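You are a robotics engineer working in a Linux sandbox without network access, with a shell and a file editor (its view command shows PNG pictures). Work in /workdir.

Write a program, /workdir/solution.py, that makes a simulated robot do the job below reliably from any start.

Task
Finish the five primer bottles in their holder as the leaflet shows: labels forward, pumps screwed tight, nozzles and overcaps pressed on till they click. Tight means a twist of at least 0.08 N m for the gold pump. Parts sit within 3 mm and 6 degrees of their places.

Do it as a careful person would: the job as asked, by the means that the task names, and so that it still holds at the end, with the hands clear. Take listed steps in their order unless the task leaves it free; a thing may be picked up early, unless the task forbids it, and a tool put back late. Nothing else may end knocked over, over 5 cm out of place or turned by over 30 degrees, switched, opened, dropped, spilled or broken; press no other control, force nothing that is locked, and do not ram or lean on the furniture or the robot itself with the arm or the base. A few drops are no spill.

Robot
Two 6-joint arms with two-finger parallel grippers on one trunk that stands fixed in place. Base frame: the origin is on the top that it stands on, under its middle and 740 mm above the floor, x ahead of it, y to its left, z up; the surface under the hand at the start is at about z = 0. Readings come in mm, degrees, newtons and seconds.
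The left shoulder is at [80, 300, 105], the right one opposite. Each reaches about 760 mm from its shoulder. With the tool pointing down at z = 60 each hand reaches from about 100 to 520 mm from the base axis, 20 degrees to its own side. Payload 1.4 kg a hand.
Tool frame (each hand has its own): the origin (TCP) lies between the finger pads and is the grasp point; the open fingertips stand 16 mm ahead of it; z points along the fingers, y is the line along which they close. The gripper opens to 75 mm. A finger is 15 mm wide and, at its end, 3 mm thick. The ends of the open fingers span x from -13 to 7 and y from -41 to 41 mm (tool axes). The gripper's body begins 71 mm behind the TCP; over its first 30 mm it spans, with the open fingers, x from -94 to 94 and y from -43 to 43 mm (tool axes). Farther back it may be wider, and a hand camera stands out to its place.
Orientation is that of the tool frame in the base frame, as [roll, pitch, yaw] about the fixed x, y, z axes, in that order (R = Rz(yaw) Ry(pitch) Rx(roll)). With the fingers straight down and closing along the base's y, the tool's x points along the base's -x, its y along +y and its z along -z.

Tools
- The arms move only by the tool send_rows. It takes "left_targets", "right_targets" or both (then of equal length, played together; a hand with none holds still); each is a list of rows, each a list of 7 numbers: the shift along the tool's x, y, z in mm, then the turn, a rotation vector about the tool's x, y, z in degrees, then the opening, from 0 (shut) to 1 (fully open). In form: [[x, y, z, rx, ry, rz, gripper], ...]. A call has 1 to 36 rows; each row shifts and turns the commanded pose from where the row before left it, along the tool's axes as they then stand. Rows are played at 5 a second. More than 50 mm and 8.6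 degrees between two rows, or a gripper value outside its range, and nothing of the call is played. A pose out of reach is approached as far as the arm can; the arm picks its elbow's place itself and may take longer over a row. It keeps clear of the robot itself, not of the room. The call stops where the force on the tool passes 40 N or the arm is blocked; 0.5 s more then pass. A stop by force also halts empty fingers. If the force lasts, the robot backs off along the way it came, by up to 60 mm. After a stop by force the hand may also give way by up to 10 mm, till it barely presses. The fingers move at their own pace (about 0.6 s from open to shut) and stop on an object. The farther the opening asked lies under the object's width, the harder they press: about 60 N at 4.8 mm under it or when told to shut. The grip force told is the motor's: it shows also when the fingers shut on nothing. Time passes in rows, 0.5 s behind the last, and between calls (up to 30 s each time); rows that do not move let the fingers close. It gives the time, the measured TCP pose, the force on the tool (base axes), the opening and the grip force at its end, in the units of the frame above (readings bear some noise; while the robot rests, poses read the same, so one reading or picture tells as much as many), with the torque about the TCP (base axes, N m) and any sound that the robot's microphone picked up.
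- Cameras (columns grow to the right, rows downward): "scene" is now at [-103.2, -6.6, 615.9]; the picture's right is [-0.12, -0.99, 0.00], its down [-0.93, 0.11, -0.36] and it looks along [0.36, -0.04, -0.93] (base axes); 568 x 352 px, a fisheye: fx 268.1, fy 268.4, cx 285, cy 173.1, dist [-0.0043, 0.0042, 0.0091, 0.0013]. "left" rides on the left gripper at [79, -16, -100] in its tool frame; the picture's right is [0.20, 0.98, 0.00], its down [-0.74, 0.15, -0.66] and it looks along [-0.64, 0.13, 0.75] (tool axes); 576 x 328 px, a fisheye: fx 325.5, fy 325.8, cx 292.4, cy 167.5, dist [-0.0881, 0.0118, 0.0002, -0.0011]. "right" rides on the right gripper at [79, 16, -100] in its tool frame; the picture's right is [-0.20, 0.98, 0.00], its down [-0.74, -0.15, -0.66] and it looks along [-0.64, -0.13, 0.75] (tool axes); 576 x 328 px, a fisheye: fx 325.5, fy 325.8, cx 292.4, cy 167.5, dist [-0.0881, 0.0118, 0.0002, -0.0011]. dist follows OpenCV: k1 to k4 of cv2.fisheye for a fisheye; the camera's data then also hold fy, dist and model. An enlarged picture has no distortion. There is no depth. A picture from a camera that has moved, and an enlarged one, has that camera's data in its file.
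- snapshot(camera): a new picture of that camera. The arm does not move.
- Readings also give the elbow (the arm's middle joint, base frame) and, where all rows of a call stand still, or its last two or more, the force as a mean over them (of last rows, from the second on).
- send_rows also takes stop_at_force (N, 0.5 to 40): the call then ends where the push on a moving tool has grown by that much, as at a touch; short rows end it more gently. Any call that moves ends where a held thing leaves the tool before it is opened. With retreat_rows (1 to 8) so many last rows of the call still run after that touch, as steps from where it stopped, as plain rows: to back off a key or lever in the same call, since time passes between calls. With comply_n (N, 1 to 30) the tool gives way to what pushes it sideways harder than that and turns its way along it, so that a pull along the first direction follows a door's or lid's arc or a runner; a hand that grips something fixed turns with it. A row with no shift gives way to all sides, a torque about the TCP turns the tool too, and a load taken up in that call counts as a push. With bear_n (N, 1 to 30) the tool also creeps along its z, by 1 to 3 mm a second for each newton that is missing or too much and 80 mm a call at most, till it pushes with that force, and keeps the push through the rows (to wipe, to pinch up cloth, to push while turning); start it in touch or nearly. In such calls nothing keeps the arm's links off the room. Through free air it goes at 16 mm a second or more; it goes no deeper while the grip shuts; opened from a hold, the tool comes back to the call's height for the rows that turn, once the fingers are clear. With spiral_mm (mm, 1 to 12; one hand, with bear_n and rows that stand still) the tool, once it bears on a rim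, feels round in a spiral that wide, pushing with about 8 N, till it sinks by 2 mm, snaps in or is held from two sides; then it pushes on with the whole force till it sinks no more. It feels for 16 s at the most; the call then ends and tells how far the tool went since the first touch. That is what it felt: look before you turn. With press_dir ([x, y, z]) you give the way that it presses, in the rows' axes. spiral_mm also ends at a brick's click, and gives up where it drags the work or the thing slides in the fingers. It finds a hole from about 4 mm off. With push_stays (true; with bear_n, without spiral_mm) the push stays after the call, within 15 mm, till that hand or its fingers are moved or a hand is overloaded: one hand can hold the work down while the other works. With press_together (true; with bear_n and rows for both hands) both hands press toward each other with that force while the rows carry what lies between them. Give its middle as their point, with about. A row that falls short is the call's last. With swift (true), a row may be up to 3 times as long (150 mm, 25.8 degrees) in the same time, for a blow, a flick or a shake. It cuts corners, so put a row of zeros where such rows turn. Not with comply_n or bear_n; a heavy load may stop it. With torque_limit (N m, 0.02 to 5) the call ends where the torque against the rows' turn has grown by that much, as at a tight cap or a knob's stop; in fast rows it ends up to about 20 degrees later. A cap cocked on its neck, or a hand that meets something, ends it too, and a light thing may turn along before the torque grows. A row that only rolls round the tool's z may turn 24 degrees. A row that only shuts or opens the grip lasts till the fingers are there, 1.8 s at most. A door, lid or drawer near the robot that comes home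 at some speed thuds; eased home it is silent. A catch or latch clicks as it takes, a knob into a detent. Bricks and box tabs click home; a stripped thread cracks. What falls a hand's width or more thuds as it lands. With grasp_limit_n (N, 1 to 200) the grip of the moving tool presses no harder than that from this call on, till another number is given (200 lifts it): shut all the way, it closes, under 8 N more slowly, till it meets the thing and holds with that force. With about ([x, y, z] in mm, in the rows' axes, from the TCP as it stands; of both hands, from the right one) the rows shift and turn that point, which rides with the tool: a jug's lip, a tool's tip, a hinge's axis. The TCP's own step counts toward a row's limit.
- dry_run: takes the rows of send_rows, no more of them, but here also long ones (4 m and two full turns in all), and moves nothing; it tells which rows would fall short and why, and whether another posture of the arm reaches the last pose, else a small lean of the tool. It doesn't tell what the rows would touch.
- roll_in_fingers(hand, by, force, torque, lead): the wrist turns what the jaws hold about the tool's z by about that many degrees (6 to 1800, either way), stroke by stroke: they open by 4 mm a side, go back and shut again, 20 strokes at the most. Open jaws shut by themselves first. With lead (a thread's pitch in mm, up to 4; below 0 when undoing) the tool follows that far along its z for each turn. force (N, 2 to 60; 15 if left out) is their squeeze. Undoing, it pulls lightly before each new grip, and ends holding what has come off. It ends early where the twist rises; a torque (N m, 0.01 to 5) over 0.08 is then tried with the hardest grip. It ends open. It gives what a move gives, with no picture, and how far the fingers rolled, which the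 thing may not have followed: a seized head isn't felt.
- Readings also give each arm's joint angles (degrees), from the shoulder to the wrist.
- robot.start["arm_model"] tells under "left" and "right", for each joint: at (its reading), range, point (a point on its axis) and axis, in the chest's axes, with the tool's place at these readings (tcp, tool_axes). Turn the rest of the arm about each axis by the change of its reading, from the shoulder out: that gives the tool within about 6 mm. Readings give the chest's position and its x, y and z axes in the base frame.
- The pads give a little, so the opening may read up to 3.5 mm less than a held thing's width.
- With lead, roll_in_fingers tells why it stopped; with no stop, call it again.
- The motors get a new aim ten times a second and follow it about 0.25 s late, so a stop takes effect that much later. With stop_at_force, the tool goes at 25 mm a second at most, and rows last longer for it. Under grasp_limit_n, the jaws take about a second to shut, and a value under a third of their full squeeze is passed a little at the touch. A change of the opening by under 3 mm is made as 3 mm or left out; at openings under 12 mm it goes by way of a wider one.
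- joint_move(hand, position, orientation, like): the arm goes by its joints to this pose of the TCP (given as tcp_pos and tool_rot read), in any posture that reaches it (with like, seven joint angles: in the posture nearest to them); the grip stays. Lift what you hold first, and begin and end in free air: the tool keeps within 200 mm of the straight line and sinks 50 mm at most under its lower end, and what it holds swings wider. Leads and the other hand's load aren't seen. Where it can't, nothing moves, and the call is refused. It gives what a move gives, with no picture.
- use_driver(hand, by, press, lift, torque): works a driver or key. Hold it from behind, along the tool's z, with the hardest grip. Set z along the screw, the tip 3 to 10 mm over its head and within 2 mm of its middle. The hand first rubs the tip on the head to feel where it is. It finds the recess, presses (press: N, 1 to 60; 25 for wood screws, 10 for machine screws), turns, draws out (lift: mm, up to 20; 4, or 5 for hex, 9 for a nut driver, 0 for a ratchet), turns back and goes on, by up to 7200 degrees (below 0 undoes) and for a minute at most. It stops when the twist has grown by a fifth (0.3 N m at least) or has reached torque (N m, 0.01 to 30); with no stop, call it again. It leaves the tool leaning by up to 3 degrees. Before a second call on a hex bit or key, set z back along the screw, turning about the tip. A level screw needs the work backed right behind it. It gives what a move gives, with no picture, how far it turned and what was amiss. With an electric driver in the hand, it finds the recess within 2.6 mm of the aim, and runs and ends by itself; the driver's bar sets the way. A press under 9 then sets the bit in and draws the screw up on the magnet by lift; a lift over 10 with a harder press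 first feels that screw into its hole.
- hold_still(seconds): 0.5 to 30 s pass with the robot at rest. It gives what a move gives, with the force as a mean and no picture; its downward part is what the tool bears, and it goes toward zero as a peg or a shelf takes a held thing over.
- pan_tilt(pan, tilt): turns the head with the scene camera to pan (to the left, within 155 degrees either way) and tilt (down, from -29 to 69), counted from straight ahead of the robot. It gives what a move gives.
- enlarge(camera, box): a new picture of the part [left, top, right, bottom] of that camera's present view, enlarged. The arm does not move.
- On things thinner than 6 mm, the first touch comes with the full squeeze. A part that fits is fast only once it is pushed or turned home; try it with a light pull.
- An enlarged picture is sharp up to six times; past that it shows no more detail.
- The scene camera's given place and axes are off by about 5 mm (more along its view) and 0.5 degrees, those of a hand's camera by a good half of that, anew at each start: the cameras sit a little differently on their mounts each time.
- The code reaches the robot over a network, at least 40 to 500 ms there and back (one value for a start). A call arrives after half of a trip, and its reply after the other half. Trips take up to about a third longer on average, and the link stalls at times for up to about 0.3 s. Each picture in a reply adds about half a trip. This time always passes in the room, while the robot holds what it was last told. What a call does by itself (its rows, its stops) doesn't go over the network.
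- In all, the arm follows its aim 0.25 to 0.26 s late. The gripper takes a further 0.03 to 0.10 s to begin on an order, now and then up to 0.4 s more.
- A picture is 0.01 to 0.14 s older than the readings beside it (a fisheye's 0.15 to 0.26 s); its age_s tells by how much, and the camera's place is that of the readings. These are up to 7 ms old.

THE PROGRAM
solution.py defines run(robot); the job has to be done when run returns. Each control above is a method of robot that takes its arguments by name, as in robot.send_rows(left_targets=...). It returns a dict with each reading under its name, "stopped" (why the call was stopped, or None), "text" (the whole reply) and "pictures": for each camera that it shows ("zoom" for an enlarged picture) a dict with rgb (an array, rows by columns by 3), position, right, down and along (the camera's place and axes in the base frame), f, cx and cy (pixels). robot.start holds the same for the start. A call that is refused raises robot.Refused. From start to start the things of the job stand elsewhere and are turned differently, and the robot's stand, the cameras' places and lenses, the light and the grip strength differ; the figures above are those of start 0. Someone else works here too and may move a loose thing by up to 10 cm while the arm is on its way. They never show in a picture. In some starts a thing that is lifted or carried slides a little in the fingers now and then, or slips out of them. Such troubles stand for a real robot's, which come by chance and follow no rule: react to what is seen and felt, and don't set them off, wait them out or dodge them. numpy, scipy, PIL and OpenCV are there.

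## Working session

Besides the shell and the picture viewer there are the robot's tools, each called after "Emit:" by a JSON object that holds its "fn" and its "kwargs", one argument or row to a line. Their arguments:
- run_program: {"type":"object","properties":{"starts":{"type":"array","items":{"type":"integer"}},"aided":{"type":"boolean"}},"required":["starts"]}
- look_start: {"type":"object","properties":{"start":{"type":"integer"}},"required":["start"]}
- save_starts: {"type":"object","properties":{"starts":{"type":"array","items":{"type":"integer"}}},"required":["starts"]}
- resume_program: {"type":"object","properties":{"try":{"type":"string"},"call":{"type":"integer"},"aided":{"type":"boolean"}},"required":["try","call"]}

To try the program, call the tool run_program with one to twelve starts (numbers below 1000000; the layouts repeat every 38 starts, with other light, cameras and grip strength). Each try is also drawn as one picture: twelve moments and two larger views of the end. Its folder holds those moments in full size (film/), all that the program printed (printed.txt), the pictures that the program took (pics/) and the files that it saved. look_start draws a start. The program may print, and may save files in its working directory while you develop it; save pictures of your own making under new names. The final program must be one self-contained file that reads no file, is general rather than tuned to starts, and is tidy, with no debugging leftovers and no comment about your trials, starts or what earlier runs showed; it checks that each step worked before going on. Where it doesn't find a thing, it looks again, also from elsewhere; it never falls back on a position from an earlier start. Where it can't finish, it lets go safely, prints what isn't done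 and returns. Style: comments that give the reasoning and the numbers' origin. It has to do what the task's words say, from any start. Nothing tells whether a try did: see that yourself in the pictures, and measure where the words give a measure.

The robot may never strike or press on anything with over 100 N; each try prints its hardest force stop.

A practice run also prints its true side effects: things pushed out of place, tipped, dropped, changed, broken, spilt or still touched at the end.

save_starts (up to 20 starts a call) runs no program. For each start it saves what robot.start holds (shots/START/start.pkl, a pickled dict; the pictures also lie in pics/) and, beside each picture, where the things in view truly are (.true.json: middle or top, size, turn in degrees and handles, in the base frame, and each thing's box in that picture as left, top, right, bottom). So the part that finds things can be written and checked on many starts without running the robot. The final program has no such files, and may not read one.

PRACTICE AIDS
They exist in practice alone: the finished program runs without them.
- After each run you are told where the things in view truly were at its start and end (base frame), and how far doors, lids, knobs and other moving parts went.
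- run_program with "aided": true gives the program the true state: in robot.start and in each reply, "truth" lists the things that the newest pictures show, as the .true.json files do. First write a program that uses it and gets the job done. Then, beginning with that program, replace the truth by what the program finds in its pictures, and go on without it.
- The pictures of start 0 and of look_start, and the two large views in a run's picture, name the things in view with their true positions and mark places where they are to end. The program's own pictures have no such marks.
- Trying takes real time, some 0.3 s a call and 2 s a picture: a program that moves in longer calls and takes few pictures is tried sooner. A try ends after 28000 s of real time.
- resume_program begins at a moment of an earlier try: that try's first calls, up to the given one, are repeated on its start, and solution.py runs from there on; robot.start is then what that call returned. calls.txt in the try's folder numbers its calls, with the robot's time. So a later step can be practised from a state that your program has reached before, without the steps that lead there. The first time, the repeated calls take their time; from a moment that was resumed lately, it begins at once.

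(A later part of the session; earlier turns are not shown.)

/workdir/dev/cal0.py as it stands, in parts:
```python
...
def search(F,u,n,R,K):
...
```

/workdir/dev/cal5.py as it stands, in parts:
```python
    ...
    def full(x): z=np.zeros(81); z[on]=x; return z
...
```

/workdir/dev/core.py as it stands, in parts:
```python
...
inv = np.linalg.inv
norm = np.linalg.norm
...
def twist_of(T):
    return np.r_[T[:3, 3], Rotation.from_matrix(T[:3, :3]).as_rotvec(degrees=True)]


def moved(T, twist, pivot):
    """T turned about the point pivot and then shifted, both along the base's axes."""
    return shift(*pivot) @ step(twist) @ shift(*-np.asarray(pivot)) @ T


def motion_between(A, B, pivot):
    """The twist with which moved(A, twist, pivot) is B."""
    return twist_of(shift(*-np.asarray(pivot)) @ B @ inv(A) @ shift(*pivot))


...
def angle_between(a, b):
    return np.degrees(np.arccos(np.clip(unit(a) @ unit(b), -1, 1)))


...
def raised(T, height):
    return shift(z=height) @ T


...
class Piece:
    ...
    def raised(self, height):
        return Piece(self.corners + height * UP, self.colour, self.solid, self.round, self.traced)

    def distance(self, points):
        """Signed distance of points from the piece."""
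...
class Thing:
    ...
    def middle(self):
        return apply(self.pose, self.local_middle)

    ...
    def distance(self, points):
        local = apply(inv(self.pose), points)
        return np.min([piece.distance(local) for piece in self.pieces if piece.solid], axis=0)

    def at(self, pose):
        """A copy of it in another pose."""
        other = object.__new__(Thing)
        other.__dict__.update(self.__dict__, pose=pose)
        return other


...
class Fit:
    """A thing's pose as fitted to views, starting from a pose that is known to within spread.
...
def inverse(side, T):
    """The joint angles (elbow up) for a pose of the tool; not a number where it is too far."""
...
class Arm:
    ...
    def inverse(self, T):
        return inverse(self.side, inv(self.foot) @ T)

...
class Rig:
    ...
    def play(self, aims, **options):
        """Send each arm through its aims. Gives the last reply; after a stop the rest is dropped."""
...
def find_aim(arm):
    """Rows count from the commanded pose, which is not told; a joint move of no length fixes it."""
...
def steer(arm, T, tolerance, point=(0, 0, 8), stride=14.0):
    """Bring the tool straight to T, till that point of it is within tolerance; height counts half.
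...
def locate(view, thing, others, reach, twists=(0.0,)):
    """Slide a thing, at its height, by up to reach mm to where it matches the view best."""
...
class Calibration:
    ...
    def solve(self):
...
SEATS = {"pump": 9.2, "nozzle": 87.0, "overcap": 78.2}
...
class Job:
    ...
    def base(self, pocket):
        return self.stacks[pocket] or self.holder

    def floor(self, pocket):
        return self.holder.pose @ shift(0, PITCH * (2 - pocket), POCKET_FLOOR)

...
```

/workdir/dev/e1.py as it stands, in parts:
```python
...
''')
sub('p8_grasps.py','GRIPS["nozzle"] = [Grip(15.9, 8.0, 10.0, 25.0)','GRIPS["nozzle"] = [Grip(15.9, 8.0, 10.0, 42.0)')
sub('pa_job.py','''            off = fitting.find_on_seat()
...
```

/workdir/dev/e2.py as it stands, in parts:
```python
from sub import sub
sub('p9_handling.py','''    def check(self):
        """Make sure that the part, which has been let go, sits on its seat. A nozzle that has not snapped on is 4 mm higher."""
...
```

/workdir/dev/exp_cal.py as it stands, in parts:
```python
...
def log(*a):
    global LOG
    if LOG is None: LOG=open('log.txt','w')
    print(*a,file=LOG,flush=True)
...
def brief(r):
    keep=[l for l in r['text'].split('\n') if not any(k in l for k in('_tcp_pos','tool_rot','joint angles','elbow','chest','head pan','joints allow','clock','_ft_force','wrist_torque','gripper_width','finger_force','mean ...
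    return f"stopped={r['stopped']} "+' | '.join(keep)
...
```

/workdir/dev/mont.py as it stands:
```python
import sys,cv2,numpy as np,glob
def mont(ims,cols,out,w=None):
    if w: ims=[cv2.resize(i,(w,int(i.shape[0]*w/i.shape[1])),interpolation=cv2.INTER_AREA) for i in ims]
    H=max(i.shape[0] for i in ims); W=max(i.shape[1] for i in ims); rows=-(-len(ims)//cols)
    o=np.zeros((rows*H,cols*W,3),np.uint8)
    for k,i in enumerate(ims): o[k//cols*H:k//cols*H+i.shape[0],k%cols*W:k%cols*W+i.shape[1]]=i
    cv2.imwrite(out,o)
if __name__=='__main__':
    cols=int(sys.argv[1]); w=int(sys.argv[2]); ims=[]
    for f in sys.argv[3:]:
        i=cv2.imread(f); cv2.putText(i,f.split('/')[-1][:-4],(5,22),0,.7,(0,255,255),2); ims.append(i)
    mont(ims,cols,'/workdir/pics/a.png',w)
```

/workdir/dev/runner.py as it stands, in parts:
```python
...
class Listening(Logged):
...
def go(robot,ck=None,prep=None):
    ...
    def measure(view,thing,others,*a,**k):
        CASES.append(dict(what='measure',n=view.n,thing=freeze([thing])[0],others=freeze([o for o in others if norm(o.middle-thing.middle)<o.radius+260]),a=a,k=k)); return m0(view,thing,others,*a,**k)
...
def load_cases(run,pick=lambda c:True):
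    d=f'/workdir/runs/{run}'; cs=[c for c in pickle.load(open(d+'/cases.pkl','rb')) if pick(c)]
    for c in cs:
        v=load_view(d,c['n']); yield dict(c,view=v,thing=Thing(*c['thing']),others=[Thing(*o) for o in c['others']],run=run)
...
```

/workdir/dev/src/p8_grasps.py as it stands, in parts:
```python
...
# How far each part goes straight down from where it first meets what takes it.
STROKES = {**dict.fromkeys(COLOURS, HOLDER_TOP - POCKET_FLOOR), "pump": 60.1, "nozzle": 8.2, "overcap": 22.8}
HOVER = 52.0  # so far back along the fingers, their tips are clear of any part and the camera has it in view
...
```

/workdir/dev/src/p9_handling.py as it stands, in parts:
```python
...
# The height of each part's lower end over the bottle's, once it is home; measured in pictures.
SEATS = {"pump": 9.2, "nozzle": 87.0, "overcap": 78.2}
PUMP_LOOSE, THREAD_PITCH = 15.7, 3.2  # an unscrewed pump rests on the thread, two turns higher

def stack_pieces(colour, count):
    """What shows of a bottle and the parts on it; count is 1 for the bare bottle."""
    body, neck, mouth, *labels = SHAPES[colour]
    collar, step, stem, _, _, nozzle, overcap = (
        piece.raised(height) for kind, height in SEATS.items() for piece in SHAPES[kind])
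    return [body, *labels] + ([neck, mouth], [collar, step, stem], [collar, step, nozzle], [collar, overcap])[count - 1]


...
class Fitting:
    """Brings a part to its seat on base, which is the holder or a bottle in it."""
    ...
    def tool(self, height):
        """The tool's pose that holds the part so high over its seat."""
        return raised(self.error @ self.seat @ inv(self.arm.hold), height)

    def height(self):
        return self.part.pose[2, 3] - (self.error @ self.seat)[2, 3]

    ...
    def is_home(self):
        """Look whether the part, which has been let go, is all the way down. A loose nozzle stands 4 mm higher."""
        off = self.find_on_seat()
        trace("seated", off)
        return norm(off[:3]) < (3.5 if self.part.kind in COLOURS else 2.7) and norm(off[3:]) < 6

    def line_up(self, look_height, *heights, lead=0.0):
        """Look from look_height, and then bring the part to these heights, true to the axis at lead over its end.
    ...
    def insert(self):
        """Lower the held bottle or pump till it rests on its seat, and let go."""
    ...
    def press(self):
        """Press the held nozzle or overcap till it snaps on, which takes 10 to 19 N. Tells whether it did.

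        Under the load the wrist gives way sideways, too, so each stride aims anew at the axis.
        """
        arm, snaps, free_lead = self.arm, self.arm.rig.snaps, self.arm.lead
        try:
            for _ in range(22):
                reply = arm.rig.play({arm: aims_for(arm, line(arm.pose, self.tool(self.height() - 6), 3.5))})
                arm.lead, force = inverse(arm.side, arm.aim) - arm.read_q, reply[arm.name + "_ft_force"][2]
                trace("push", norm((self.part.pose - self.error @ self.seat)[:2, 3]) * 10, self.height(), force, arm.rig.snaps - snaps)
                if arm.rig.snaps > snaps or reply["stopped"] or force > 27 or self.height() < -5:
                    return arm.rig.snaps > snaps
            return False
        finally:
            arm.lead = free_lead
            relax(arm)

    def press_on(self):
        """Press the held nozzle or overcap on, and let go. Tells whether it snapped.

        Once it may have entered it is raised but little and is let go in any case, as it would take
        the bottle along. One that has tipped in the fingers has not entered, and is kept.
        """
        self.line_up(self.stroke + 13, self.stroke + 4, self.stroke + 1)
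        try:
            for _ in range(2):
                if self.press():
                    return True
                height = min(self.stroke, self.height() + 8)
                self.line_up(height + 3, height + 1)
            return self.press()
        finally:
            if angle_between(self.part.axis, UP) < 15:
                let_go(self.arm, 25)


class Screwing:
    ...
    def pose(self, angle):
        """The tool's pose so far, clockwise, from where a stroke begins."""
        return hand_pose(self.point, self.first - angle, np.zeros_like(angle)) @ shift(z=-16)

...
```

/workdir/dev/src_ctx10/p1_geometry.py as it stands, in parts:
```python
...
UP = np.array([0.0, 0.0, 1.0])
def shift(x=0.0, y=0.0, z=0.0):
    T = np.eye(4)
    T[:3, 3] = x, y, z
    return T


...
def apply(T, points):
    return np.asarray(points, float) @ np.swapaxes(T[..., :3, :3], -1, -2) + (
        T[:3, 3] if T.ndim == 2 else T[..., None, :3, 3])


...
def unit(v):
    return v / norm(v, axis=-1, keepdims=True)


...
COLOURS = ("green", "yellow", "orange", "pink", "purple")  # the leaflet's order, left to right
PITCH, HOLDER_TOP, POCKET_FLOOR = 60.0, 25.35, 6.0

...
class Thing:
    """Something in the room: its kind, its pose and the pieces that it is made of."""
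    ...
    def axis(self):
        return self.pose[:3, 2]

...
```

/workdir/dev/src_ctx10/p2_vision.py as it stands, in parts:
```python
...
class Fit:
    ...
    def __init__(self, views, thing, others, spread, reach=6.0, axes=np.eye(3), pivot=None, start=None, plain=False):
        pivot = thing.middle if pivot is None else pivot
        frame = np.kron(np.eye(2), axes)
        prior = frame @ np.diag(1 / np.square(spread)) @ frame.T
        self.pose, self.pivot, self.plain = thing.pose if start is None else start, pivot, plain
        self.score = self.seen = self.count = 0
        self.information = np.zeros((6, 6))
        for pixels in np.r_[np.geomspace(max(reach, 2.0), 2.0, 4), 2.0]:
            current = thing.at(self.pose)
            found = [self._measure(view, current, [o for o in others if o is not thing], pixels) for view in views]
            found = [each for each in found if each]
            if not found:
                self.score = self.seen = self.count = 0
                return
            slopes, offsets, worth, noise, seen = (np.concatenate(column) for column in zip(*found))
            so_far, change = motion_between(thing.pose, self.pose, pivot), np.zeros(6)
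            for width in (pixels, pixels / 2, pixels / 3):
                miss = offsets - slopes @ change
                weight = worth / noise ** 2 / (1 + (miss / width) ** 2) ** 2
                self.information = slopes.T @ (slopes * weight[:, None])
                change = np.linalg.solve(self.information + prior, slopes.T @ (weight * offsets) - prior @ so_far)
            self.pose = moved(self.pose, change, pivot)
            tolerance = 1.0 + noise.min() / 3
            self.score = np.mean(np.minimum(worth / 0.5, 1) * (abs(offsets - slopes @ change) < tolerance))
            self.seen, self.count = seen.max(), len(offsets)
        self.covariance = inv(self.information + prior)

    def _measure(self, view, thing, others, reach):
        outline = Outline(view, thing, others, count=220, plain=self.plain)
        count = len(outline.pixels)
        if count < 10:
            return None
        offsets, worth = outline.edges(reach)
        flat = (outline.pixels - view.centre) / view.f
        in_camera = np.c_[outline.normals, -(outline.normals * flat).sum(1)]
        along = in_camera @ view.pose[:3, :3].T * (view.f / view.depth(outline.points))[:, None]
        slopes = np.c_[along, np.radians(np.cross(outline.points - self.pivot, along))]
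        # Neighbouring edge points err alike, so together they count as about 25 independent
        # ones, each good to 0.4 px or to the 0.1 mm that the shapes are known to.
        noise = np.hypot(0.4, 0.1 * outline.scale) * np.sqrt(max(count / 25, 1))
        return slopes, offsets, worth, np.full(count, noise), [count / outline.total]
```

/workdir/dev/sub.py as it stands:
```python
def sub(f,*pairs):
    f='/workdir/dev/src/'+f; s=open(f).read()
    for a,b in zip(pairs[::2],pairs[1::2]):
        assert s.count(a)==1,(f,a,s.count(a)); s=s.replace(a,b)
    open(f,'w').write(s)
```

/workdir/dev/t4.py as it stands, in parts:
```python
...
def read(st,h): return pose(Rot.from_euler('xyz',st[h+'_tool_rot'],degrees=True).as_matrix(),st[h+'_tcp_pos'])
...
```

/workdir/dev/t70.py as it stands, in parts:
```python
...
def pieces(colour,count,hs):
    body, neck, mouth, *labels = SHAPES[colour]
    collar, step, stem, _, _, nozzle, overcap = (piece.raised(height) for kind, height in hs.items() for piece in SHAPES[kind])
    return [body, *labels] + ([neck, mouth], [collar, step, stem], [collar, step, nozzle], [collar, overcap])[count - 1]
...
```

View /workdir/pics/a.png

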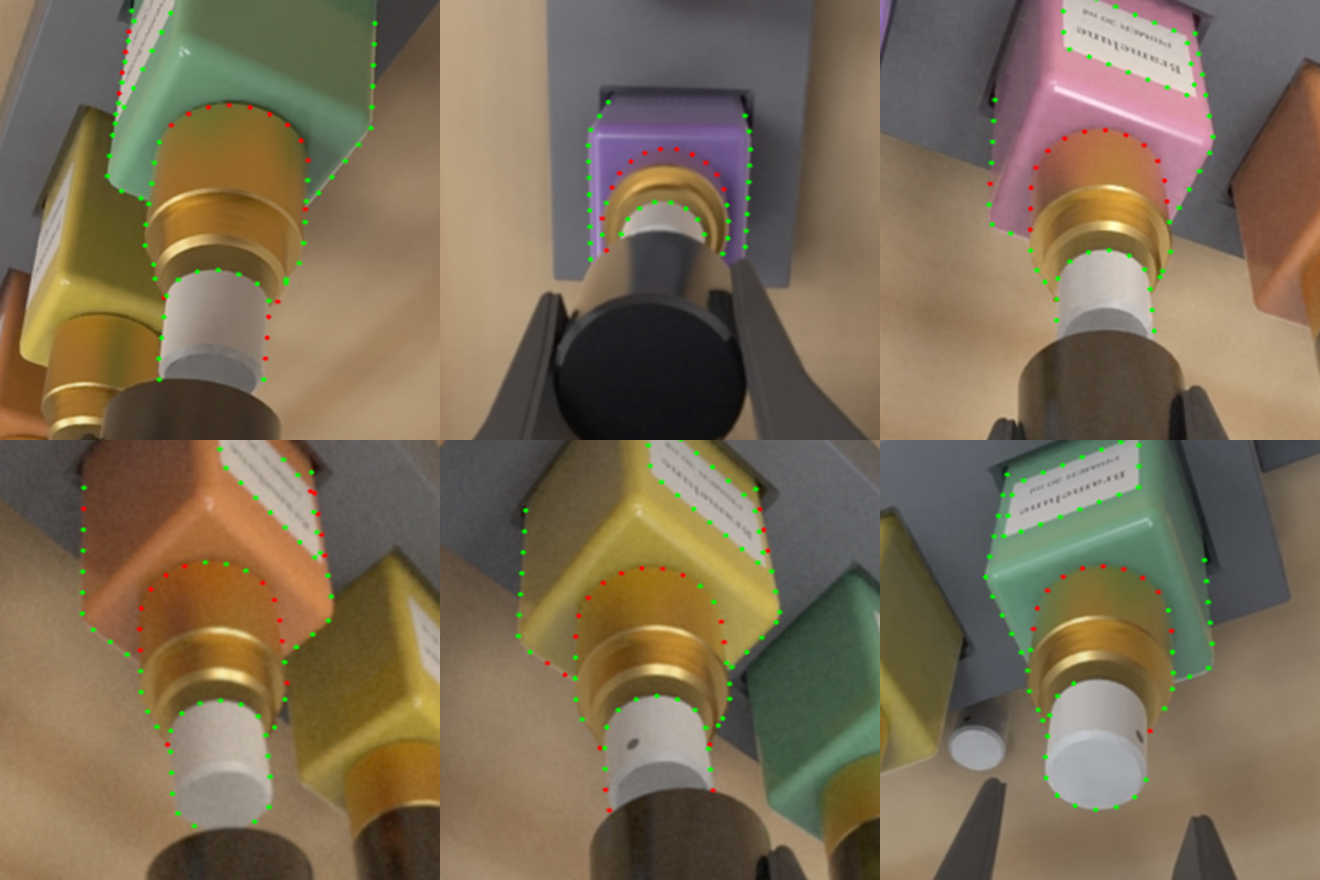

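```bash
cd /workdir/dev; cat > e3.py <<'E'
from sub import sub
sub('p1_geometry.py','60.0, 25.35, 6.0','60.0, 25.35, 6.4')
sub('p8_grasps.py','"pump": 60.1, "nozzle": 8.2, "overcap": 22.8}','"pump": 59.6, "nozzle": 6.3, "overcap": 24.2}')
sub('p9_handling.py','{"pump": 9.2, "nozzle": 87.0, "overcap": 78.2}','{"pump": 9.75, "nozzle": 89.5, "overcap": 79.3}','= 15.7, 3.2','= 16.2, 3.2',
'A loose nozzle stands 4 mm higher','A loose nozzle stands 3 mm higher or more','else 2.7) and','else 2.2) and',
'force > 27 or self.height() < -5:','force > 27 or self.height() < -8:',
'''so each stride aims anew at the axis.
''','''so each stride aims anew at the axis. With
        the gears' flex and some slip in the fingers, the part seems 3 to 6 mm past its seat by then.
''',
'''        self.line_up(self.stroke + 13, self.stroke + 4, self.stroke + 1)
''','''        self.line_up(self.stroke + 13, self.stroke + 4, 7.5)  # either one meets the pump 6.3 mm over its seat
''','''                height = min(self.stroke, self.height() + 8)
                self.line_up(height + 3, height + 1)
''','''                self.line_up(10, 7.5)
''')
E
python e3.py; python build.py
cat > pl.py <<'E'
"""Compact log: python pl.py RUN [from_call]"""
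import sys,re
cur=''; on=len(sys.argv)<3
for l in open(f'/workdir/runs/{sys.argv[1]}/log.txt'):
    if not on:
        m=re.search(r'== \[(\d+)',l); on=bool(m and int(m[1])>=int(sys.argv[2]))
        if not on: continue
    if re.search(r'lags|checkpoint|gripped|File "|label 0\.[36]',l) or not l.strip(): continue
    m=re.search(r'push aim (\S+) left (\S+) force (\S+) ?(SNAP)?',l)
    if m: cur+=f' {m[2]}@{float(m[3]):.0f}'+(f'd{float(m[1])/10:.1f}' if float(m[1])>20 else '')+('*' if m[4] else ''); continue
    m=re.search(r'stroke (\S+) (.*)',l)
    if m: cur+=f" {float(m[1]):.0f}{'*' if 'torque' in m[2] else ''}"; continue
    m=re.search(r'seated \[(.*)\]',l)
    if m: cur+=' S'+','.join(m[1].split()[:3]); continue
    m=re.search(r'(measure|hold) (\S+) score (\S+) seen \S+ moved \[(.*)\]',l)
    if m:
        v=[abs(float(x)) for x in m[4].split()]
        if float(m[3])>0.66 and max(v[:3])<(3 if m[1]=='hold' or m[2] in('stack','holder') else 7) and max(v[3:5])<4: continue
    if cur: print('   ',cur); cur=''
    print(l.rstrip()[:170])
print('   ',cur)
E
cat > /workdir/solution.py <<'E'
import sys; sys.path.insert(0,'/workdir/dev')
from runner import *
# deliberate misses, to exercise the recovery
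OFFS=[(0,0),(3.0,0),(-3.0,0),(0,3.0),(-4.5,0),(0,0),(3.5,0),(0,3.5)]
def prep(job):
    core.MOST_STEPS=11
    job.stacks=[Thing('stack',job.floor(k),stack_pieces(COLOURS[k],2)) for k in range(5)]
    job.rig.things=[t for t in job.rig.things if t.kind!='stack']+job.stacks
    p0=core.Fitting.press
    def press(self):
        if not getattr(self,'once',0) and OFFS and self.height()>6.5:
            self.once=1; dx,dy=OFFS.pop(0); y=unit(self.arm.pose[:3,1]*(1,1,0)); x=np.cross(y,UP); x=x*np.sign(x@((self.arm.pose@self.arm.mount)[:3,3]-self.part.middle))
            log('OFFSET',dx,dy); self.error=shift(*(dx*x+dy*y))@self.error
            steer(self.arm,self.tool(7.5),0.6,point=apply(self.arm.hold,(0,0,0)))
        return p0(self)
    core.Fitting.press=press
def run(robot): go(robot,ck='/workdir/runs/039_start8/ck818.pkl',prep=prep)
E
```

```text
(no output)
```

Emit:
{"fn": "resume_program", "kwargs": {
  "try": "039_start8",
  "call": 818
}}

```text
start 8: the program ran to its end; ended at 1804 s after 473 calls; force stops 1, the hardest at 40 N; side effects: none; picture: runs/041_start8/film.png
truly, at the start (base frame, mm): green primer bottle middle [71.0, 151.0, 38.0], turned 23.0 degrees; yellow primer bottle middle [372.0, 282.0, 38.0], turned -65.0 degrees; orange primer bottle middle [273.0, 428.0, 38.0], turned 16.0 degrees; pink primer bottle middle [478.0, 380.0, 38.0], turned 30.0 degrees; purple primer bottle middle [481.0, 271.0, 38.0], turned -155.0 degrees; gold pump middle [529.0, -347.0, 12.0], turned 166.0 degrees; white nozzle middle [396.0, 219.0, 7.0], turned 134.0 degrees; round overcap middle [298.0, -260.0, 15.0], turned 94.0 degrees; gold pump middle [414.0, 105.0, 12.0], turned -136.0 degrees; round overcap middle [362.0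, -377.0, 15.0], turned 5.0 degrees; gold pump middle [552.0, -298.0, 12.0], turned 17.0 degrees; white nozzle middle [354.0, 110.0, 7.0], turned -94.0 degrees; round overcap middle [548.0, -196.0, 15.0], turned 168.0 degrees; gold pump middle [349.0, -28.0, 13.0], turned 124.0 degrees; white nozzle middle [422.0, -58.0, 7.0], turned -164.0 degrees; round overcap middle [476.0, -229.0, 15.0], turned 175.0 degrees
truly, at the end (base frame, mm): green primer bottle middle [300.0, 170.0, 44.0], turned 90.0 degrees; yellow primer bottle middle [301.0, 110.0, 44.0], turned -90.0 degrees; orange primer bottle middle [301.0, 49.0, 44.0], turned -90.0 degrees; pink primer bottle middle [301.0, -10.0, 44.0], turned -90.0 degrees; purple primer bottle middle [301.0, -70.0, 44.0], turned 90.0 degrees; gold pump middle [301.0, -10.0, 60.0], turned 180.0 degrees; round overcap middle [298.0, -260.0, 15.0], turned 94.0 degrees; gold pump middle [301.0, 49.0, 60.0], turned -178.0 degrees; white nozzle middle [300.0, 170.0, 103.0], turned -151.0 degrees; round overcap middle [362.0, -377.0, 15.0], turned 5.0 degrees; gold pump middle [300.0, 170.0, 60.0], turned -30.0 degrees; white nozzle middle [302.0, 49.0, 103.0], turned -44.0 degrees; round overcap middle [548.0, -196.0, 15.0], turned 168.0 degrees; gold pump middle [301.0, -70.0, 60.0], turned 180.0 degrees; round overcap middle [476.0, -229.0, 15.0], turned 175.0 degrees; gold pump middle [301.0, 110.0, 60.0], turned -140.0 degrees
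Looking again, as the nozzle did not snap on.
Looking again, as the nozzle did not snap on.
Looking again, as the nozzle is not where it should be.
Not done: the green bottle has no overcap; the yellow bottle has no overcap; the orange bottle has no overcap; the pink bottle has no overcap; the purple bottle has no nozzle.
```

```bash
cd /workdir/dev; python pl.py 041_start8
```

```text
stock [837 1293s 43r] ['nozzle(208,249,7|0)1.00', 'nozzle(392,221,7|0)1.00', 'nozzle(351,114,7|0)1.00', 'nozzle(99,51,7|0)1.00', 'nozzle(419,-54,7|0)1.00', 'overcap(545,-
== [839 1297s 46r] nozzle(208,249,7|0) l slant8 bank0 w16 s11.3 -> 0 [2, 2, 2, 2, 2]
     4.5@3 3.3@4 2.3@8 0.8@10 -0.2@15 -3.7@17* S0.9,0.8,-1.3
== [876 1336s 99r] nozzle(392,221,7|0) l slant15 bank0 w16 s11.3 -> 1 [3, 2, 2, 2, 2]
OFFSET 0 0
     3.6@0 2.8@4 2.3@4 1.2@9 -0.3@11 -3.9@12* S1.,-1.2,-1.8
!! [909 1369s 144r] the nozzle did not snap on | stopped=None 1.65 times; it has an f, cx and cy of its own
     -2.4@4 -2.6@5d2.3 -3.0@10d2.1 -3.4@10 -3.7@15d2.4 -3.9@19d2.3 -6.0@22d2.3 -7.7@22d2.1 -8.2@24d2.2 S0.6,-1.,-1.4
stock [961 1434s 224r] ['nozzle(350,113,7|0)1.00', 'nozzle(99,52,7|0)1.00', 'nozzle(419,-54,7|0)0.99', 'overcap(545,-192,15|0)0.84', 'overcap(474,-224,15|0)0.85', 'overca
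== [963 1439s 228r] nozzle(350,113,7|0) l slant0 bank0 w16 s11.2 -> 2 [3, 3, 2, 2, 2]
  [146] measure nozzle score 0.63 seen 0.95 moved [ 0.   1.  -0.3  0.  -0.   0.2]
OFFSET 3.0 0
     4.2@3 3.6@5 3.4@8 2.9@6 2.6@12 1.5@14 -0.7@15d2.2 -2.8@16d3.0 -4.8@17d3.6 -5.2@19d3.5 -6.6@22d3.3 -9.8@23d3.3
  [187] hold nozzle score 0.88 seen 0.62 moved [ -1.7   0.9   3.3  -0.6 -33.7  -0.8]
     2.2@1 -2.5@2 -4.6@3d2.3 -6.3@5d2.4 -7.2@5d2.2 -7.9@7 -8.4@9d2.1 3.8@2 -0.8@2 -1.4@2 -2.0@2d4.0 -2.7@6d4.0 -3.1@6d3.3 -3.6@9d2.6 -3.8@12d2.1 -4.3@11 -4.4@14d2.1 -4.7@15 -5.2@17d2.4 -5.5@18d2.3 -6.2@22d2.3 -6.5@24d2.5 -7.0@24d2.4 -11.8@23d3.3
!! [1049 1527s 376r] the nozzle did not snap on | stopped=None
  [239] measure nozzle score 0.80 seen 0.92 moved [-0.8 -0.8  2.3  0.2 -6.6 -1. ]
     1.7@3 1.3@4 1.3@7 -1.0@11* S0.4,-1.3,-0.7
stock [1092 1569s 424r] ['nozzle(99,51,7|0)1.00', 'nozzle(419,-54,7|0)0.99', 'overcap(545,-192,15|0)0.82', 'overcap(473,-224,15|0)0.86', 'overcap(296,-257,15|0)0.90', 'ov
== [1094 1576s 431r] nozzle(99,51,7|0) l slant15 bank0 w16 s11.2 -> 3 [3, 3, 3, 2, 2]
OFFSET -3.0 0
     3.4@2 1.1@4 0.5@6 -0.1@6 -1.6@5 -1.8@8d2.2 -3.1@8 -3.8@14 -7.5@14* S0.3,0.2,-1.3
== [1134 1620s 480r] nozzle(419,-54,7|0) l slant23 bank0 w16 s11.3 -> 4 [3, 3, 3, 3, 2]
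OFFSET 0 3.0
     5.8@2 5.0@3 4.7@6 4.5@2 4.0@9 3.9@10 3.4@8 3.2@13 2.9@15 2.2@15 2.0@17 1.9@21 0.8@20d2.2 -0.3@22d2.3 -2.1@24d3.6 -6.3@21d4.0
  [364] ~~ send_rows stopped=stopped in row 2 (left hand): the force on the tool passed its limit at 40 N (the readings are from after the stop); the commanded pose is no
     -4.8@3d19.8*
  [365] ~~ joint_move stopped=None heard: pop | stops so far: 1, the hardest at 40 N
  [369] measure nozzle score 0.25 seen 0.17 moved [-1.2 -0.8  1.4 -0.3  0.4 10.2]
!! [1187 1672s 551r] the nozzle is not where it should be | stopped=None 1.58 times; it has an f, cx and cy of its own
  [377] measure nozzle score 0.22 seen 0.41 moved [-3.7 -3.   1.8 -1.3  1.6 -1.4]
  [382] measure nozzle score 0.08 seen 0.86 moved [-0.2 -0.   1.3 -0.   0.1 -0.1]
stock [1221 1705s 587r] ['nozzle(464,67,7|180)1.00', 'overcap(545,-192,15|0)0.81', 'overcap(473,-224,15|0)0.86', 'overcap(296,-257,15|0)0.90', 'overcap(403,-260,15|0)0.98
== [1223 1715s 597r] nozzle(464,67,7|180) l slant30 bank0 w16 s3.6 -> nozzle(150,0,10|115) [3, 3, 3, 3, 2]
  [415] hold nozzle score 0.99 seen 0.65 moved [-0.7  0.4  0.5 -0.3 -8.3 -0.8]
== [1247 1753s 633r] nozzle(149,-1,8|90) r slant22 bank0 w16 s11.2 -> 4 [3, 3, 3, 3, 2]
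  [430] measure nozzle score 0.96 seen 1.00 moved [ 2.1 18.7 -1.1 -0.2  0.1 -5.7]
== [1250 1764s 651r] nozzle(151,17,7|90) r slant0 bank0 w16 s4.7 -> nozzle(150,-60,8|90) [3, 3, 3, 3, 2]
    
```

```bash
cd /workdir/dev; cat > t71.py <<'E'
from runner import *
import sys
np.set_printoptions(precision=2)
runs=('039_start10','039_start12','037_start3','037_start4','037_start5','039_start8','039_start9','033_start6','033_start11')
def depth_of(c,kind_pieces=None):
    t=c['thing']; v=c['view']; o=c['others']
    if kind_pieces: t=Thing(t.kind,t.pose,kind_pieces)
    if c['what']=='measure':
        s=locate(v,t,o,12,(0,)); f=max((Fit([v],t,o,(12,12,0.01,0.01,0.01,8),reach=7,start=x) for x in (t.pose,s)),key=lambda f:f.score)
        t=t.at(f.pose); g=Fit([v],t,o,(30,30,30,0.01,0.01,8),reach=3)
    else:
        f=Fit([v],t,o,(1.5,.3,1.5,.7,3,1.5),reach=7,axes=c['tool'][:3,:3],plain=True); g=Fit([v],t,o,(30,30,30,.01,.01,1),reach=3,start=f.pose,plain=True)
    d=unit(t.middle-v.eye); return (t.at(g.pose).middle-t.middle)@d, angle_between(-d,t.axis), norm(t.middle-v.eye), g.score, t.at(g.pose)
if __name__=='__main__':
  for kind in ('nozzle','overcap'):
    for run in runs:
        cs=list(load_cases(run,lambda c:c['thing'][0]==kind))
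        B=[depth_of(c)[:4] for c in cs if c['what']=='measure' and c['a'][0]==12 and c['thing'].axis[2]>.99]
        H=[depth_of(c)[:4] for c in cs if c['what']=='hold' and c['thing'].middle[2]<70 and c['thing'].axis[2]>.9]
        print(kind,run[-9:],'bench',' '.join(f'{b[0]:.1f}({b[1]:.0f})' for b in B if b[3]>.7),'| held',' '.join(f'{b[0]:.1f}' for b in H if b[3]>.7))
E
time python t71.py
```

```text
nozzle 9_start10 bench 3.1(34) 6.7(37) -0.4(42) 3.9(42) 2.0(64) | held 0.3 2.6 1.9 1.1 2.4
nozzle 9_start12 bench 6.1(61) 4.3(49) 5.1(40) 4.0(41) -0.4(41) | held 1.1 3.4 3.3 1.1 2.2
nozzle 37_start3 bench 3.4(39) 1.8(18) 1.6(40) 2.4(18) 2.8(39) | held 0.5 -0.2 -1.1 0.4 -1.1
nozzle 37_start4 bench 5.9(39) 3.1(40) 2.6(41) 4.8(41) | held 5.7 2.3 1.9 -0.9 1.5
nozzle 37_start5 bench 0.5(70) 2.6(41) 1.7(41) 1.1(41) -1.0(56) 4.2(33) | held 0.1 -1.6 0.2 -0.5 1.5 1.7 2.6
nozzle 39_start8 bench 3.5(34) 4.0(40) 1.5(13) -0.8(49) | held 0.3 1.3 3.6 -0.5 3.3
nozzle 39_start9 bench 3.7(41) 3.3(27) | held 1.6 -0.5
nozzle 33_start6 bench 3.0(56) 1.3(41) 3.6(41) 1.4(40) 4.4(61) 4.1(26) | held 0.3 0.3 0.3 -0.6 2.5
nozzle 3_start11 bench 3.3(41) 2.4(40) 2.1(40) 2.1(61) 3.2(19) | held -0.2 2.2 -0.3 0.3 0.4
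overcap 9_start10 bench 0.3(58) 0.2(41) 3.9(63) 2.8(70) -1.2(12) | held -1.4 -0.8 -2.0 0.4
overcap 9_start12 bench 2.6(48) 2.1(41) 6.0(71) 1.4(41) 1.6(56) | held -0.4 0.1 -1.7 0.5 0.2
overcap 37_start3 bench 2.1(40) 2.3(47) 6.0(47) 1.1(68) 3.2(54) | held -0.4 1.1 1.4 -1.8 0.1
overcap 37_start4 bench 3.7(41) 1.3(40) 2.0(33) 3.5(56) 3.8(50) | held 0.5 -0.6 0.5 0.7 -0.4
overcap 37_start5 bench 2.0(48) 3.6(40) 1.6(40) 2.2(40) 1.4(40) | held -0.1 -0.1 0.4 0.9 0.8
overcap 39_start8 bench 4.0(63) 2.0(56) 1.8(41) 2.0(56) 1.8(27) 1.1(49) | held 0.1 -0.5 1.0 0.2 0.7 0.1 0.1
overcap 39_start9 bench  | held 
overcap 33_start6 bench 2.2(55) -1.4(69) 2.3(40) 2.0(40) | held -0.2 -0.6 -0.1 0.8 -0.0
overcap 3_start11 bench 2.7(40) 1.4(39) 1.1(19) 1.1(40) 2.5(70) | held 1.4 -0.6 -1.5 0.6 4.5
real	0m12.814s
user	0m12.364s
sys	0m0.355s
```

```bash
cd /workdir/dev; python - <<'E'
import re,glob
for d in sorted(glob.glob('/workdir/runs/03[3-9]_*')):
    try: L=open(d+'/log.txt').read()
    except: continue
    for blk in L.split('== [')[1:]:
        h=blk.split('\n')[0]
        H=re.findall(r'\[(\d+)\] hold (\S+) score (\S+) seen \S+ moved \[(.*?)\]',blk.split('push')[0])
        for i,x in enumerate(H):
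            v=[float(a) for a in x[3].split()]
            if max(abs(v[0]),abs(v[2]))>(3 if i==0 else 1.3) or abs(v[4])>(8 if i==0 else 4): print(d[-11:].split('/')[-1],x[0],x[1],i,h.split(') ')[1][:15],x[2],v[0],v[2],'rot',v[4])
E
```

```text
033_start6 518 pink 0 l slant15 bank0 0.98 4.5 14.3 rot -1.6
037_start3 254 pump 0 r slant32 bank1 0.89 -2.1 3.3 rot 0.0
037_start3 471 pump 0 r slant24 bank2 0.90 -1.7 2.4 rot -11.3
037_start4 465 pump 0 l slant32 bank1 1.00 -18.0 -0.9 rot 17.5
037_start4 786 nozzle 0 l slant15 bank0 0.98 -4.4 3.0 rot 1.0
037_start5 330 pump 1 r slant19 bank1 0.93 1.5 1.3 rot -4.8
039_start10 184 yellow 1 l slant23 bank0 0.91 1.3 2.1 rot -1.2
039_start10 267 purple 1 l slant30 bank0 0.95 2.1 2.4 rot -4.0
039_start8 174 orange 1 l slant8 bank0  0.90 1.0 1.5 rot -1.8
039_start8 543 pump 1 l slant25 bank1 0.96 3.7 -0.5 rot 4.8
039_start8 913 nozzle 0 l slant0 bank0  1.00 -1.8 -0.3 rot -8.3
039_start9 241 orange 0 l slant23 bank0 0.93 7.8 18.1 rot -1.2
039_start9 245 orange 1 l slant23 bank0 0.93 2.5 3.1 rot -0.0
039_start9 383 pump 1 r slant30 bank0 0.85 -1.7 1.1 rot 0.6
039_start9 458 pump 1 r slant0 bank0  0.91 0.1 1.7 rot 3.2
039_start9 569 pump 1 l slant30 bank0 0.94 -1.3 1.4 rot -1.1
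039_start9 645 pump 1 r slant12 bank1 0.89 -0.5 2.6 rot -22.9
```

```bash
cd /workdir/dev; grep -n "information\|covariance" src/*.py; cat > e4.py <<'E'
from sub import sub
sub('p2_vision.py','''        prior = frame @ np.diag(1 / np.square(spread)) @ frame.T
''','''        prior = np.zeros((7, 7))
        prior[:6, :6] = frame @ np.diag(1 / np.square(spread)) @ frame.T
        # The seventh unknown is how much wider the thing looks. A small round one is shaded toward its
        # outline and looks up to 0.3 mm narrower, which must not be taken for 3 mm more of distance.
        prior[6, 6] = (0.25 if thing.kind in ("nozzle", "overcap") else 0.001) ** -2
''','''        self.information = np.zeros((6, 6))
''','''        self.information = np.zeros((6, 6))
''','''so_far, change = motion_between(thing.pose, self.pose, pivot), np.zeros(6)''','''so_far, change = np.r_[motion_between(thing.pose, self.pose, pivot), 0], np.zeros(7)''',
'''                self.information = slopes.T @ (slopes * weight[:, None])
                change = np.linalg.solve(self.information + prior, slopes.T @ (weight * offsets) - prior @ so_far)
            self.pose = moved(self.pose, change, pivot)
''','''                information = slopes.T @ (slopes * weight[:, None])
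                change = np.linalg.solve(information + prior, slopes.T @ (weight * offsets) - prior @ so_far)
            self.pose, self.information = moved(self.pose, change[:6], pivot), information[:6, :6]
''','''        self.covariance = inv(self.information + prior)
''','','''        slopes = np.c_[along, np.radians(np.cross(outline.points - self.pivot, along))]
''','''        slopes = np.c_[along, np.radians(np.cross(outline.points - self.pivot, along)), np.full(count, outline.scale)]
''')
E
python e4.py; python build.py; cat > t72.py <<'E'
from runner import *
np.set_printoptions(precision=1,suppress=True)
# replay the seat checks with the new model
for run,ns,k in (('040_start8',(50,83,123,163,198),2),('040_start8',(244,280,309),3),('041_start8',None,2)):
    cs=list(load_cases(run,lambda c:c['what']=='measure' and (ns is None or c['n'] in ns)))
    for b,p in zip(cs,cs[1:]):
        if b['thing'].kind=='stack' and b['n']==p['n'] and p['a'][0]==8:
            v=b['view']; col=b['thing'].pieces[0].colour; base=Thing('stack',b['thing'].pose,stack_pieces(col,k))
            try:
                base.pose=measure(v,base,b['others'],*b['a'],**b['k']); kind=p['thing'].kind; seat=raised(base.pose,SEATS[kind])
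                o=[x for x in p['others'] if not(x.kind=='stack' and norm(x.middle-base.middle)<20)]+[base]
                print(run,b['n'],kind,twist_of(inv(seat)@measure(v,Thing(kind,seat),o,*p['a'],**p['k'])))
            except Trouble as e: print(run,b['n'],e)
E
python t72.py; cat t24.py | head -30
```

```text
src/p2_vision.py:278:        self.information = np.zeros((6, 6))
src/p2_vision.py:291:                self.information = slopes.T @ (slopes * weight[:, None])
src/p2_vision.py:292:                change = np.linalg.solve(self.information + prior, slopes.T @ (weight * offsets) - prior @ so_far)
src/p2_vision.py:297:        self.covariance = inv(self.information + prior)
src/p6_calibration.py:73:        self.values, self.covariance = self.mean.copy(), np.diag(self.spread ** 2)
src/p6_calibration.py:85:            doubt = np.sqrt(np.diag(slopes @ self.covariance[np.ix_(seen.columns, seen.columns)] @ slopes.T))
src/p6_calibration.py:94:                noise = fit.covariance + lever @ np.diag([0.25 ** 2] * 3 + [0.06 ** 2] * 3) @ lever.T
src/p6_calibration.py:111:            noise = fit.covariance + np.diag([0.15 ** 2] * 3 + [0.3 ** 2] * 3)
src/p6_calibration.py:126:            self.covariance = inv(normal)
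src/p6_calibration.py:127:            self.values = self.values + self.covariance @ pull
040_start8 50 nozzle [ 0.2  0.1 -0.6  0.3 -0.4 -0.3]
040_start8 83 nozzle [ 0.2  0.  -0.4 -0.1 -0.4  0.5]
040_start8 123 nozzle [ 0.3  0.   0.3 -0.6  0.2 -0.1]
040_start8 163 nozzle [-0.4  0.2  0.5  0.  -0.5 -0.1]
040_start8 198 nozzle [ 0.6 -0.1 -0.2 -0.8 -0.2 -0. ]
040_start8 244 overcap [ 0.5 -0.3 -0.1 -0.2  0.   0.4]
040_start8 280 overcap [ 0.7  0.1 -0.4 -0.   0.1  0.9]
040_start8 309 overcap [ 0.9  0.2 -0.8  1.  -1.2  0.3]
041_start8 56 nozzle [ 0.3  0.1 -0.4  0.2 -0.5  0.4]
041_start8 91 nozzle [ 0.3 -0.1 -0.7 -0.1 -0.3 -0.1]
041_start8 99 nozzle [ 0.2 -0.1 -0.5  0.1 -0.4 -0.1]
041_start8 119 nozzle [ 0.2 -0.1 -0.6  0.4 -0.2  0.7]
041_start8 239 nozzle [ 0.3 -0.1  3.1  0.8 -7.2 -0.1]
041_start8 253 nozzle [ 0.5  0.   0.4  1.8 -1.1 -0.3]
041_start8 314 nozzle [ 0.   0.1  0.3 -1.   0.6  0.2]
041_start8 369 the nozzle is not where it should be
041_start8 377 the nozzle is not where it should be
041_start8 382 the nozzle is not where it should be
from old import *
from dbg import *
import sys
for s in map(int,sys.argv[1:]):
    t0=time.time(); V=old_views(s); H=find_holder(V); v=max(V,key=lambda v:len(Outline(v,H,[]).pixels)); H.pose=Fit([v],H,[],[10,10,.01,.01,.01,3],reach=8).pose
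    K=Thing('rack',H.pose@shift(60.5,-240.3)); K.pose=Fit(V,K,[],[5,5,.01,.01,.01,1],reach=8).pose
    known=[H,K,find_leaflet(V,H)]+[Thing('pole',np.eye(4))]+[Thing('other',H.pose,p) for p in FITTINGS]; T=truth_parts(s); M=[]; HOOK[:]=[lambda w,p:M.append(p)]
    P=find_parts(V,{k:n+1 for k,n in KINDS.items()},known); near=lambda p,L:any(p.kind==t.kind and norm(p.middle-t.middle)<16 for t in L); f=lambda p:f'{p.kind[:3]}({p.middle[0]:.0f},{p.middle[1]:.0f})'
    extra=find_parts(V,{'pump':5-sum(p.kind=='pump' for p in P)},known+P,odd=True); P+=extra
    rej=sorted([m for m in M if not near(m,P)],key=lambda m:-m.quality)[:2]
    print(s,f'{time.time()-t0:.0f}s',len(P),[k for k,n in KINDS.items() if sum(p.kind==k for p in P)>n],'low',[f'{f(p)}{p.quality:.2f}' for p in P if p.quality<.72],'miss',[f(t) for t in T if not near(t,P)],'rej',[f'{f(p)}{p.quality:.2f}' for p in rej],'odd',[(f(p),p.axis[2].round(2),round(p.quality,2)) for p in extra],flush=True)
```

```bash
cd /workdir/dev; cat > e5.py <<'E'
from sub import sub
sub('p2_vision.py','''        self.information = np.zeros((6, 6))
''','','''            self.pose, self.information = moved(self.pose, change[:6], pivot), information[:6, :6]
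''','''            self.pose, self.covariance = moved(self.pose, change[:6], pivot), inv(information + prior)[:6, :6]
''')
E
python e5.py; python build.py; sed -n 78,95p src/p6_calibration.py
cat > /workdir/solution.py <<'E'
import sys; sys.path.insert(0,'/workdir/dev')
from runner import *
OFFS=[(0,0),(3.5,0),(-3.5,0),(0,3.5),(0,-3.5)]
def prep(job):
    core.MOST_STEPS=5
    job.stacks=[Thing('stack',job.floor(k),stack_pieces(COLOURS[k],2)) for k in range(5)]
    job.rig.things=[t for t in job.rig.things if t.kind!='stack']+job.stacks
    p0=core.Fitting.press
    def press(self):
        arm=self.arm
        if not getattr(self,'once',0) and OFFS and self.height()>6.0:
            self.once=1; dx,dy=OFFS.pop(0); y=unit(arm.pose[:3,1]*(1,1,0)); x=np.cross(y,UP); x=x*np.sign(x@((arm.pose@arm.mount)[:3,3]-self.part.middle))
            e0=self.error; log('OFFSET',dx,dy); self.error=shift(*(dx*x+dy*y))@self.error
            steer(arm,self.tool(7.5),0.6,point=apply(arm.hold,(0,0,0)))
            where=lambda: np.array([x,y,UP])@(self.part.pose-e0@self.seat)[:3,3]
            log('before',where()); t0=arm.rig.readings['clock']; lead=arm.lead
            r=arm.rig.play({arm:[arm.aim]*2},bear_n=8,spiral_mm=4,press_dir=list(map(float,-arm.read[2,:3])))
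            log('after',where(),r['clock']-t0,r[arm.name+'_ft_force'],r['stopped']); log(brief(r)[:600])
            find_aim(arm); log('aim found',where()); arm.lead=inverse(arm.side,arm.aim)-arm.read_q
            self.error=shift(*(self.part.pose-e0@self.seat)[:2,3])@e0
        return p0(self)
    core.Fitting.press=press
def run(robot): go(robot,ck='/workdir/runs/039_start8/ck818.pkl',prep=prep)
E
```

```text
        for mark in self.marks:
            if view.shows(view.project(apply(mark.pose, mark.pieces[0].corners))).sum() < 3:
                continue
            seen = Sighting(self.rig, arm, view, np.r_[self.columns[arm], self.columns[mark]])
            expected = mark.at(seen.seeming_pose(self.values[seen.columns]))
            seen.pose, seen.pivot = expected.pose, expected.middle
            slopes = seen.miss(self.values)[1]
            doubt = np.sqrt(np.diag(slopes @ self.covariance[np.ix_(seen.columns, seen.columns)] @ slopes.T))
            twists = np.arange(-int(doubt[5]), int(doubt[5]) + 1) * 2.2
            others = [thing for thing in self.rig.things if thing is not mark]
            start = locate(view, expected, others, 3 + 3 * doubt[:3].max(), twists)
            fit = Fit([view], expected, others, 3 * doubt + (3, 3, 3, 1, 1, 1), reach=5 + doubt.max(), start=start)
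            if fit.score > 0.6 and fit.seen > 0.35:
                # Besides the fit's own doubt, a camera is about 0.25 mm and 0.06 degrees off the model.
                lever = np.eye(6)
                lever[:3, 3:] = np.radians(np.cross(np.eye(3), fit.pivot - view.eye)).T
                noise = fit.covariance + lever @ np.diag([0.25 ** 2] * 3 + [0.06 ** 2] * 3) @ lever.T
                seen.pose, seen.whiten = fit.pose, inv(np.linalg.cholesky(noise))
```

Emit:
{"fn": "resume_program", "kwargs": {
  "try": "039_start8",
  "call": 818
}}

```text
start 8: the program ran to its end; ended at 1575 s after 249 calls; force stops 0; side effects: none; picture: runs/042_start8/film.png
truly, at the start (base frame, mm): green primer bottle middle [71.0, 151.0, 38.0], turned 23.0 degrees; yellow primer bottle middle [372.0, 282.0, 38.0], turned -65.0 degrees; orange primer bottle middle [273.0, 428.0, 38.0], turned 16.0 degrees; pink primer bottle middle [478.0, 380.0, 38.0], turned 30.0 degrees; purple primer bottle middle [481.0, 271.0, 38.0], turned -155.0 degrees; gold pump middle [529.0, -347.0, 12.0], turned 166.0 degrees; white nozzle middle [396.0, 219.0, 7.0], turned 134.0 degrees; round overcap middle [298.0, -260.0, 15.0], turned 94.0 degrees; gold pump middle [414.0, 105.0, 12.0], turned -136.0 degrees; round overcap middle [362.0, -377.0, 15.0], turned 5.0 degrees; gold pump middle [552.0, -298.0, 12.0], turned 17.0 degrees; white nozzle middle [354.0, 110.0, 7.0], turned -94.0 degrees; round overcap middle [548.0, -196.0, 15.0], turned 168.0 degrees; gold pump middle [349.0, -28.0, 13.0], turned 124.0 degrees; white nozzle middle [422.0, -58.0, 7.0], turned -164.0 degrees; round overcap middle [476.0, -229.0, 15.0], turned 175.0 degrees
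truly, at the end (base frame, mm): green primer bottle middle [302.0, 170.0, 44.0], turned 90.0 degrees; yellow primer bottle middle [301.0, 110.0, 44.0], turned -90.0 degrees; orange primer bottle middle [301.0, 49.0, 44.0], turned -90.0 degrees; pink primer bottle middle [301.0, -10.0, 44.0], turned -90.0 degrees; purple primer bottle middle [301.0, -70.0, 44.0], turned 92.0 degrees; gold pump middle [301.0, -10.0, 60.0], turned 180.0 degrees; white nozzle middle [299.0, 113.0, 106.0], turned 124.0 degrees; round overcap middle [298.0, -260.0, 15.0], turned 94.0 degrees; gold pump middle [301.0, 49.0, 60.0], turned -178.0 degrees; white nozzle middle [302.0, 170.0, 103.0], turned -153.0 degrees; round overcap middle [362.0, -377.0, 15.0], turned 5.0 degrees; gold pump middle [302.0, 170.0, 60.0], turned -30.0 degrees; round overcap middle [548.0, -196.0, 15.0], turned 168.0 degrees; gold pump middle [301.0, -70.0, 60.0], turned -179.0 degrees; white nozzle middle [422.0, -58.0, 7.0], turned -164.0 degrees; round overcap middle [476.0, -229.0, 15.0], turned 175.0 degrees
Looking again, as the nozzle did not snap on.
Looking again, as the nozzle is not where it should be.
Looking again, as the fingers did not get hold of the nozzle.
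Looking again, as the fingers did not get hold of the nozzle.
Not done: the green bottle has no overcap; the yellow bottle has no nozzle; the orange bottle has no nozzle; the pink bottle has no nozzle; the purple bottle has no nozzle.
```

```bash
cd /workdir/dev; sed -i 's/print(l.rstrip()\[:170\])/print(l.rstrip()[:170 if l[0] in " s=!" and "stopped=" not in l[:10] else 700])/' pl.py; python pl.py 042_start8
```

```text
stock [837 1293s 40r] ['nozzle(208,250,7|0)1.00', 'nozzle(392,222,7|0)1.00', 'nozzle(349,113,7|0)1.00', 'nozzle(100,51,7|0)1.00', 'nozzle(419,-54,7|0)0.99', 'overcap(546,
== [839 1297s 42r] nozzle(208,250,7|0) l slant8 bank0 w16 s11.3 -> 0 [2, 2, 2, 2, 2]
OFFSET 0 0
before [0.5 0.3 7.1]
  [45] ~~ send_rows stopped=stopped in row 2 (left hand): it sank and bears again, or is held from two sides; the commanded pose is now the measured one the left tool wen
after [1.2 0.1 0. ] 9.0 [-0.3, 0.2, -0.3] stopped in row 2 (left hand): it sank and bears again, or is held from two sides; the commanded pose is now the measured one
stopped=stopped in row 2 (left hand): it sank and bears again, or is held from two sides; the commanded pose is now the measured one the left tool went since the first touch: [-1.3, 0.4, -5.4] | heard: snap | stopped in row 2 (left hand): it sank and bears again, or is held from two sides; the commanded pose is now the measured one
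aim found [ 1.2  0.1 -0.1]
     -1.0@3 -1.4@8 -1.7@11 -2.2@14 -2.6@17 -2.9@22 -5.2@24 -9.1@24
  [58] measure stack score 0.43 seen 0.47 moved [ 0.4 -0.2  1.2  0.1  0.   0.3]
     1.5@1 -1.0@3 -2.1@6 -2.4@10d2.4 -2.7@11 -3.2@14d2.4 -3.8@19 -4.2@22 -6.8@24 -11.0@25
  [73] measure stack score 0.43 seen 0.47 moved [ 0.1 -0.2  1.2  0.1  0.   0.3]
     4.5@0 -0.5@2 -1.9@6 -2.3@6 -2.5@12 -3.2@14d2.1 -3.9@20d2.5 -4.1@18d2.4 -5.9@25 -8.3@26
!! [908 1374s 129r] the nozzle did not snap on | stopped=None
     -1.2@6 -1.7@9 -2.0@11 -2.2@15d2.1 -2.8@19 -5.5@22 -6.0@24 -8.1@25 S0.1,-0.1,-0.6
stock [958 1438s 200r] ['nozzle(392,222,7|0)1.00', 'nozzle(351,113,7|0)1.00', 'nozzle(100,51,7|0)1.00', 'nozzle(419,-54,7|0)1.00', 'overcap(545,-191,15|0)1.00', 'overcap(
== [960 1445s 204r] nozzle(392,222,7|0) l slant15 bank0 w16 s11.3 -> 1 [3, 2, 2, 2, 2]
OFFSET 3.5 0
before [4.1 0.4 7.6]
after [2.2 0.6 4.4] 17.59999999999991 [-4.7, 2.3, 9.2] None
stopped=None the left tool went since the first touch: [0.2, 0.3, -0.7]
aim found [2.  0.5 5.3]
     4.8@2 4.5@6 4.3@10 3.9@15 3.6@17 3.1@16 -3.6@18 -6.3@22 -9.3@24*
  [182] measure nozzle score 0.42 seen 0.92 moved [ 0.4  0.4  3.2 -0.1  0.7  0.3]
!! [1000 1501s 283r] the nozzle is not where it should be | stopped=None 1.68 times; it has an f, cx and cy of its own
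  [190] measure nozzle score 0.45 seen 1.00 moved [-0.4 -0.1 -2.1 -0.1  0.1  0.2]
  [193] measure nozzle score 0.26 seen 0.93 moved [-0.5  3.9  1.8 -0.6  0.   1.8]
  [196] measure nozzle score 0.80 seen 1.00 moved [-1.   0.6 15.9 -1.7 -2.5 -0. ]
!! [1025 1531s 313r] the fingers did not get hold of the nozzle | stopped=None
  [215] measure nozzle score 0.49 seen 0.59 moved [ 0.3  0.8  2.7 -0.2 -0.5 -0. ]
  [218] measure nozzle score 0.45 seen 0.58 moved [-0.5 -0.1  2.5 -0.3  0.1 -0.1]
  [221] measure nozzle score 0.56 seen 0.56 moved [-0.5 -0.3  4.1  0.3 -1.1 -0.2]
!! [1047 1558s 342r] the fingers did not get hold of the nozzle | stopped=None
    
```

```bash
cd /workdir/dev; D=/workdir/runs/042_start8/dbg; python mont.py 3 500 $(ls $D/0182_* | tail -1) $(ls $D/0190_* | tail -1) $(ls $D/0193_* | tail -1) $(ls $D/0196_* | tail -1) $(ls $D/0215_* | tail -1) $(ls $D/0221_* | tail -1); grep -E "gripped" /workdir/runs/042_start8/log.txt | tail -3
```

```text
  [152] gripped width 14.4 force 35.1
  [207] gripped width 0.0 force 0.5
  [229] gripped width 18.6 force 34.9
```

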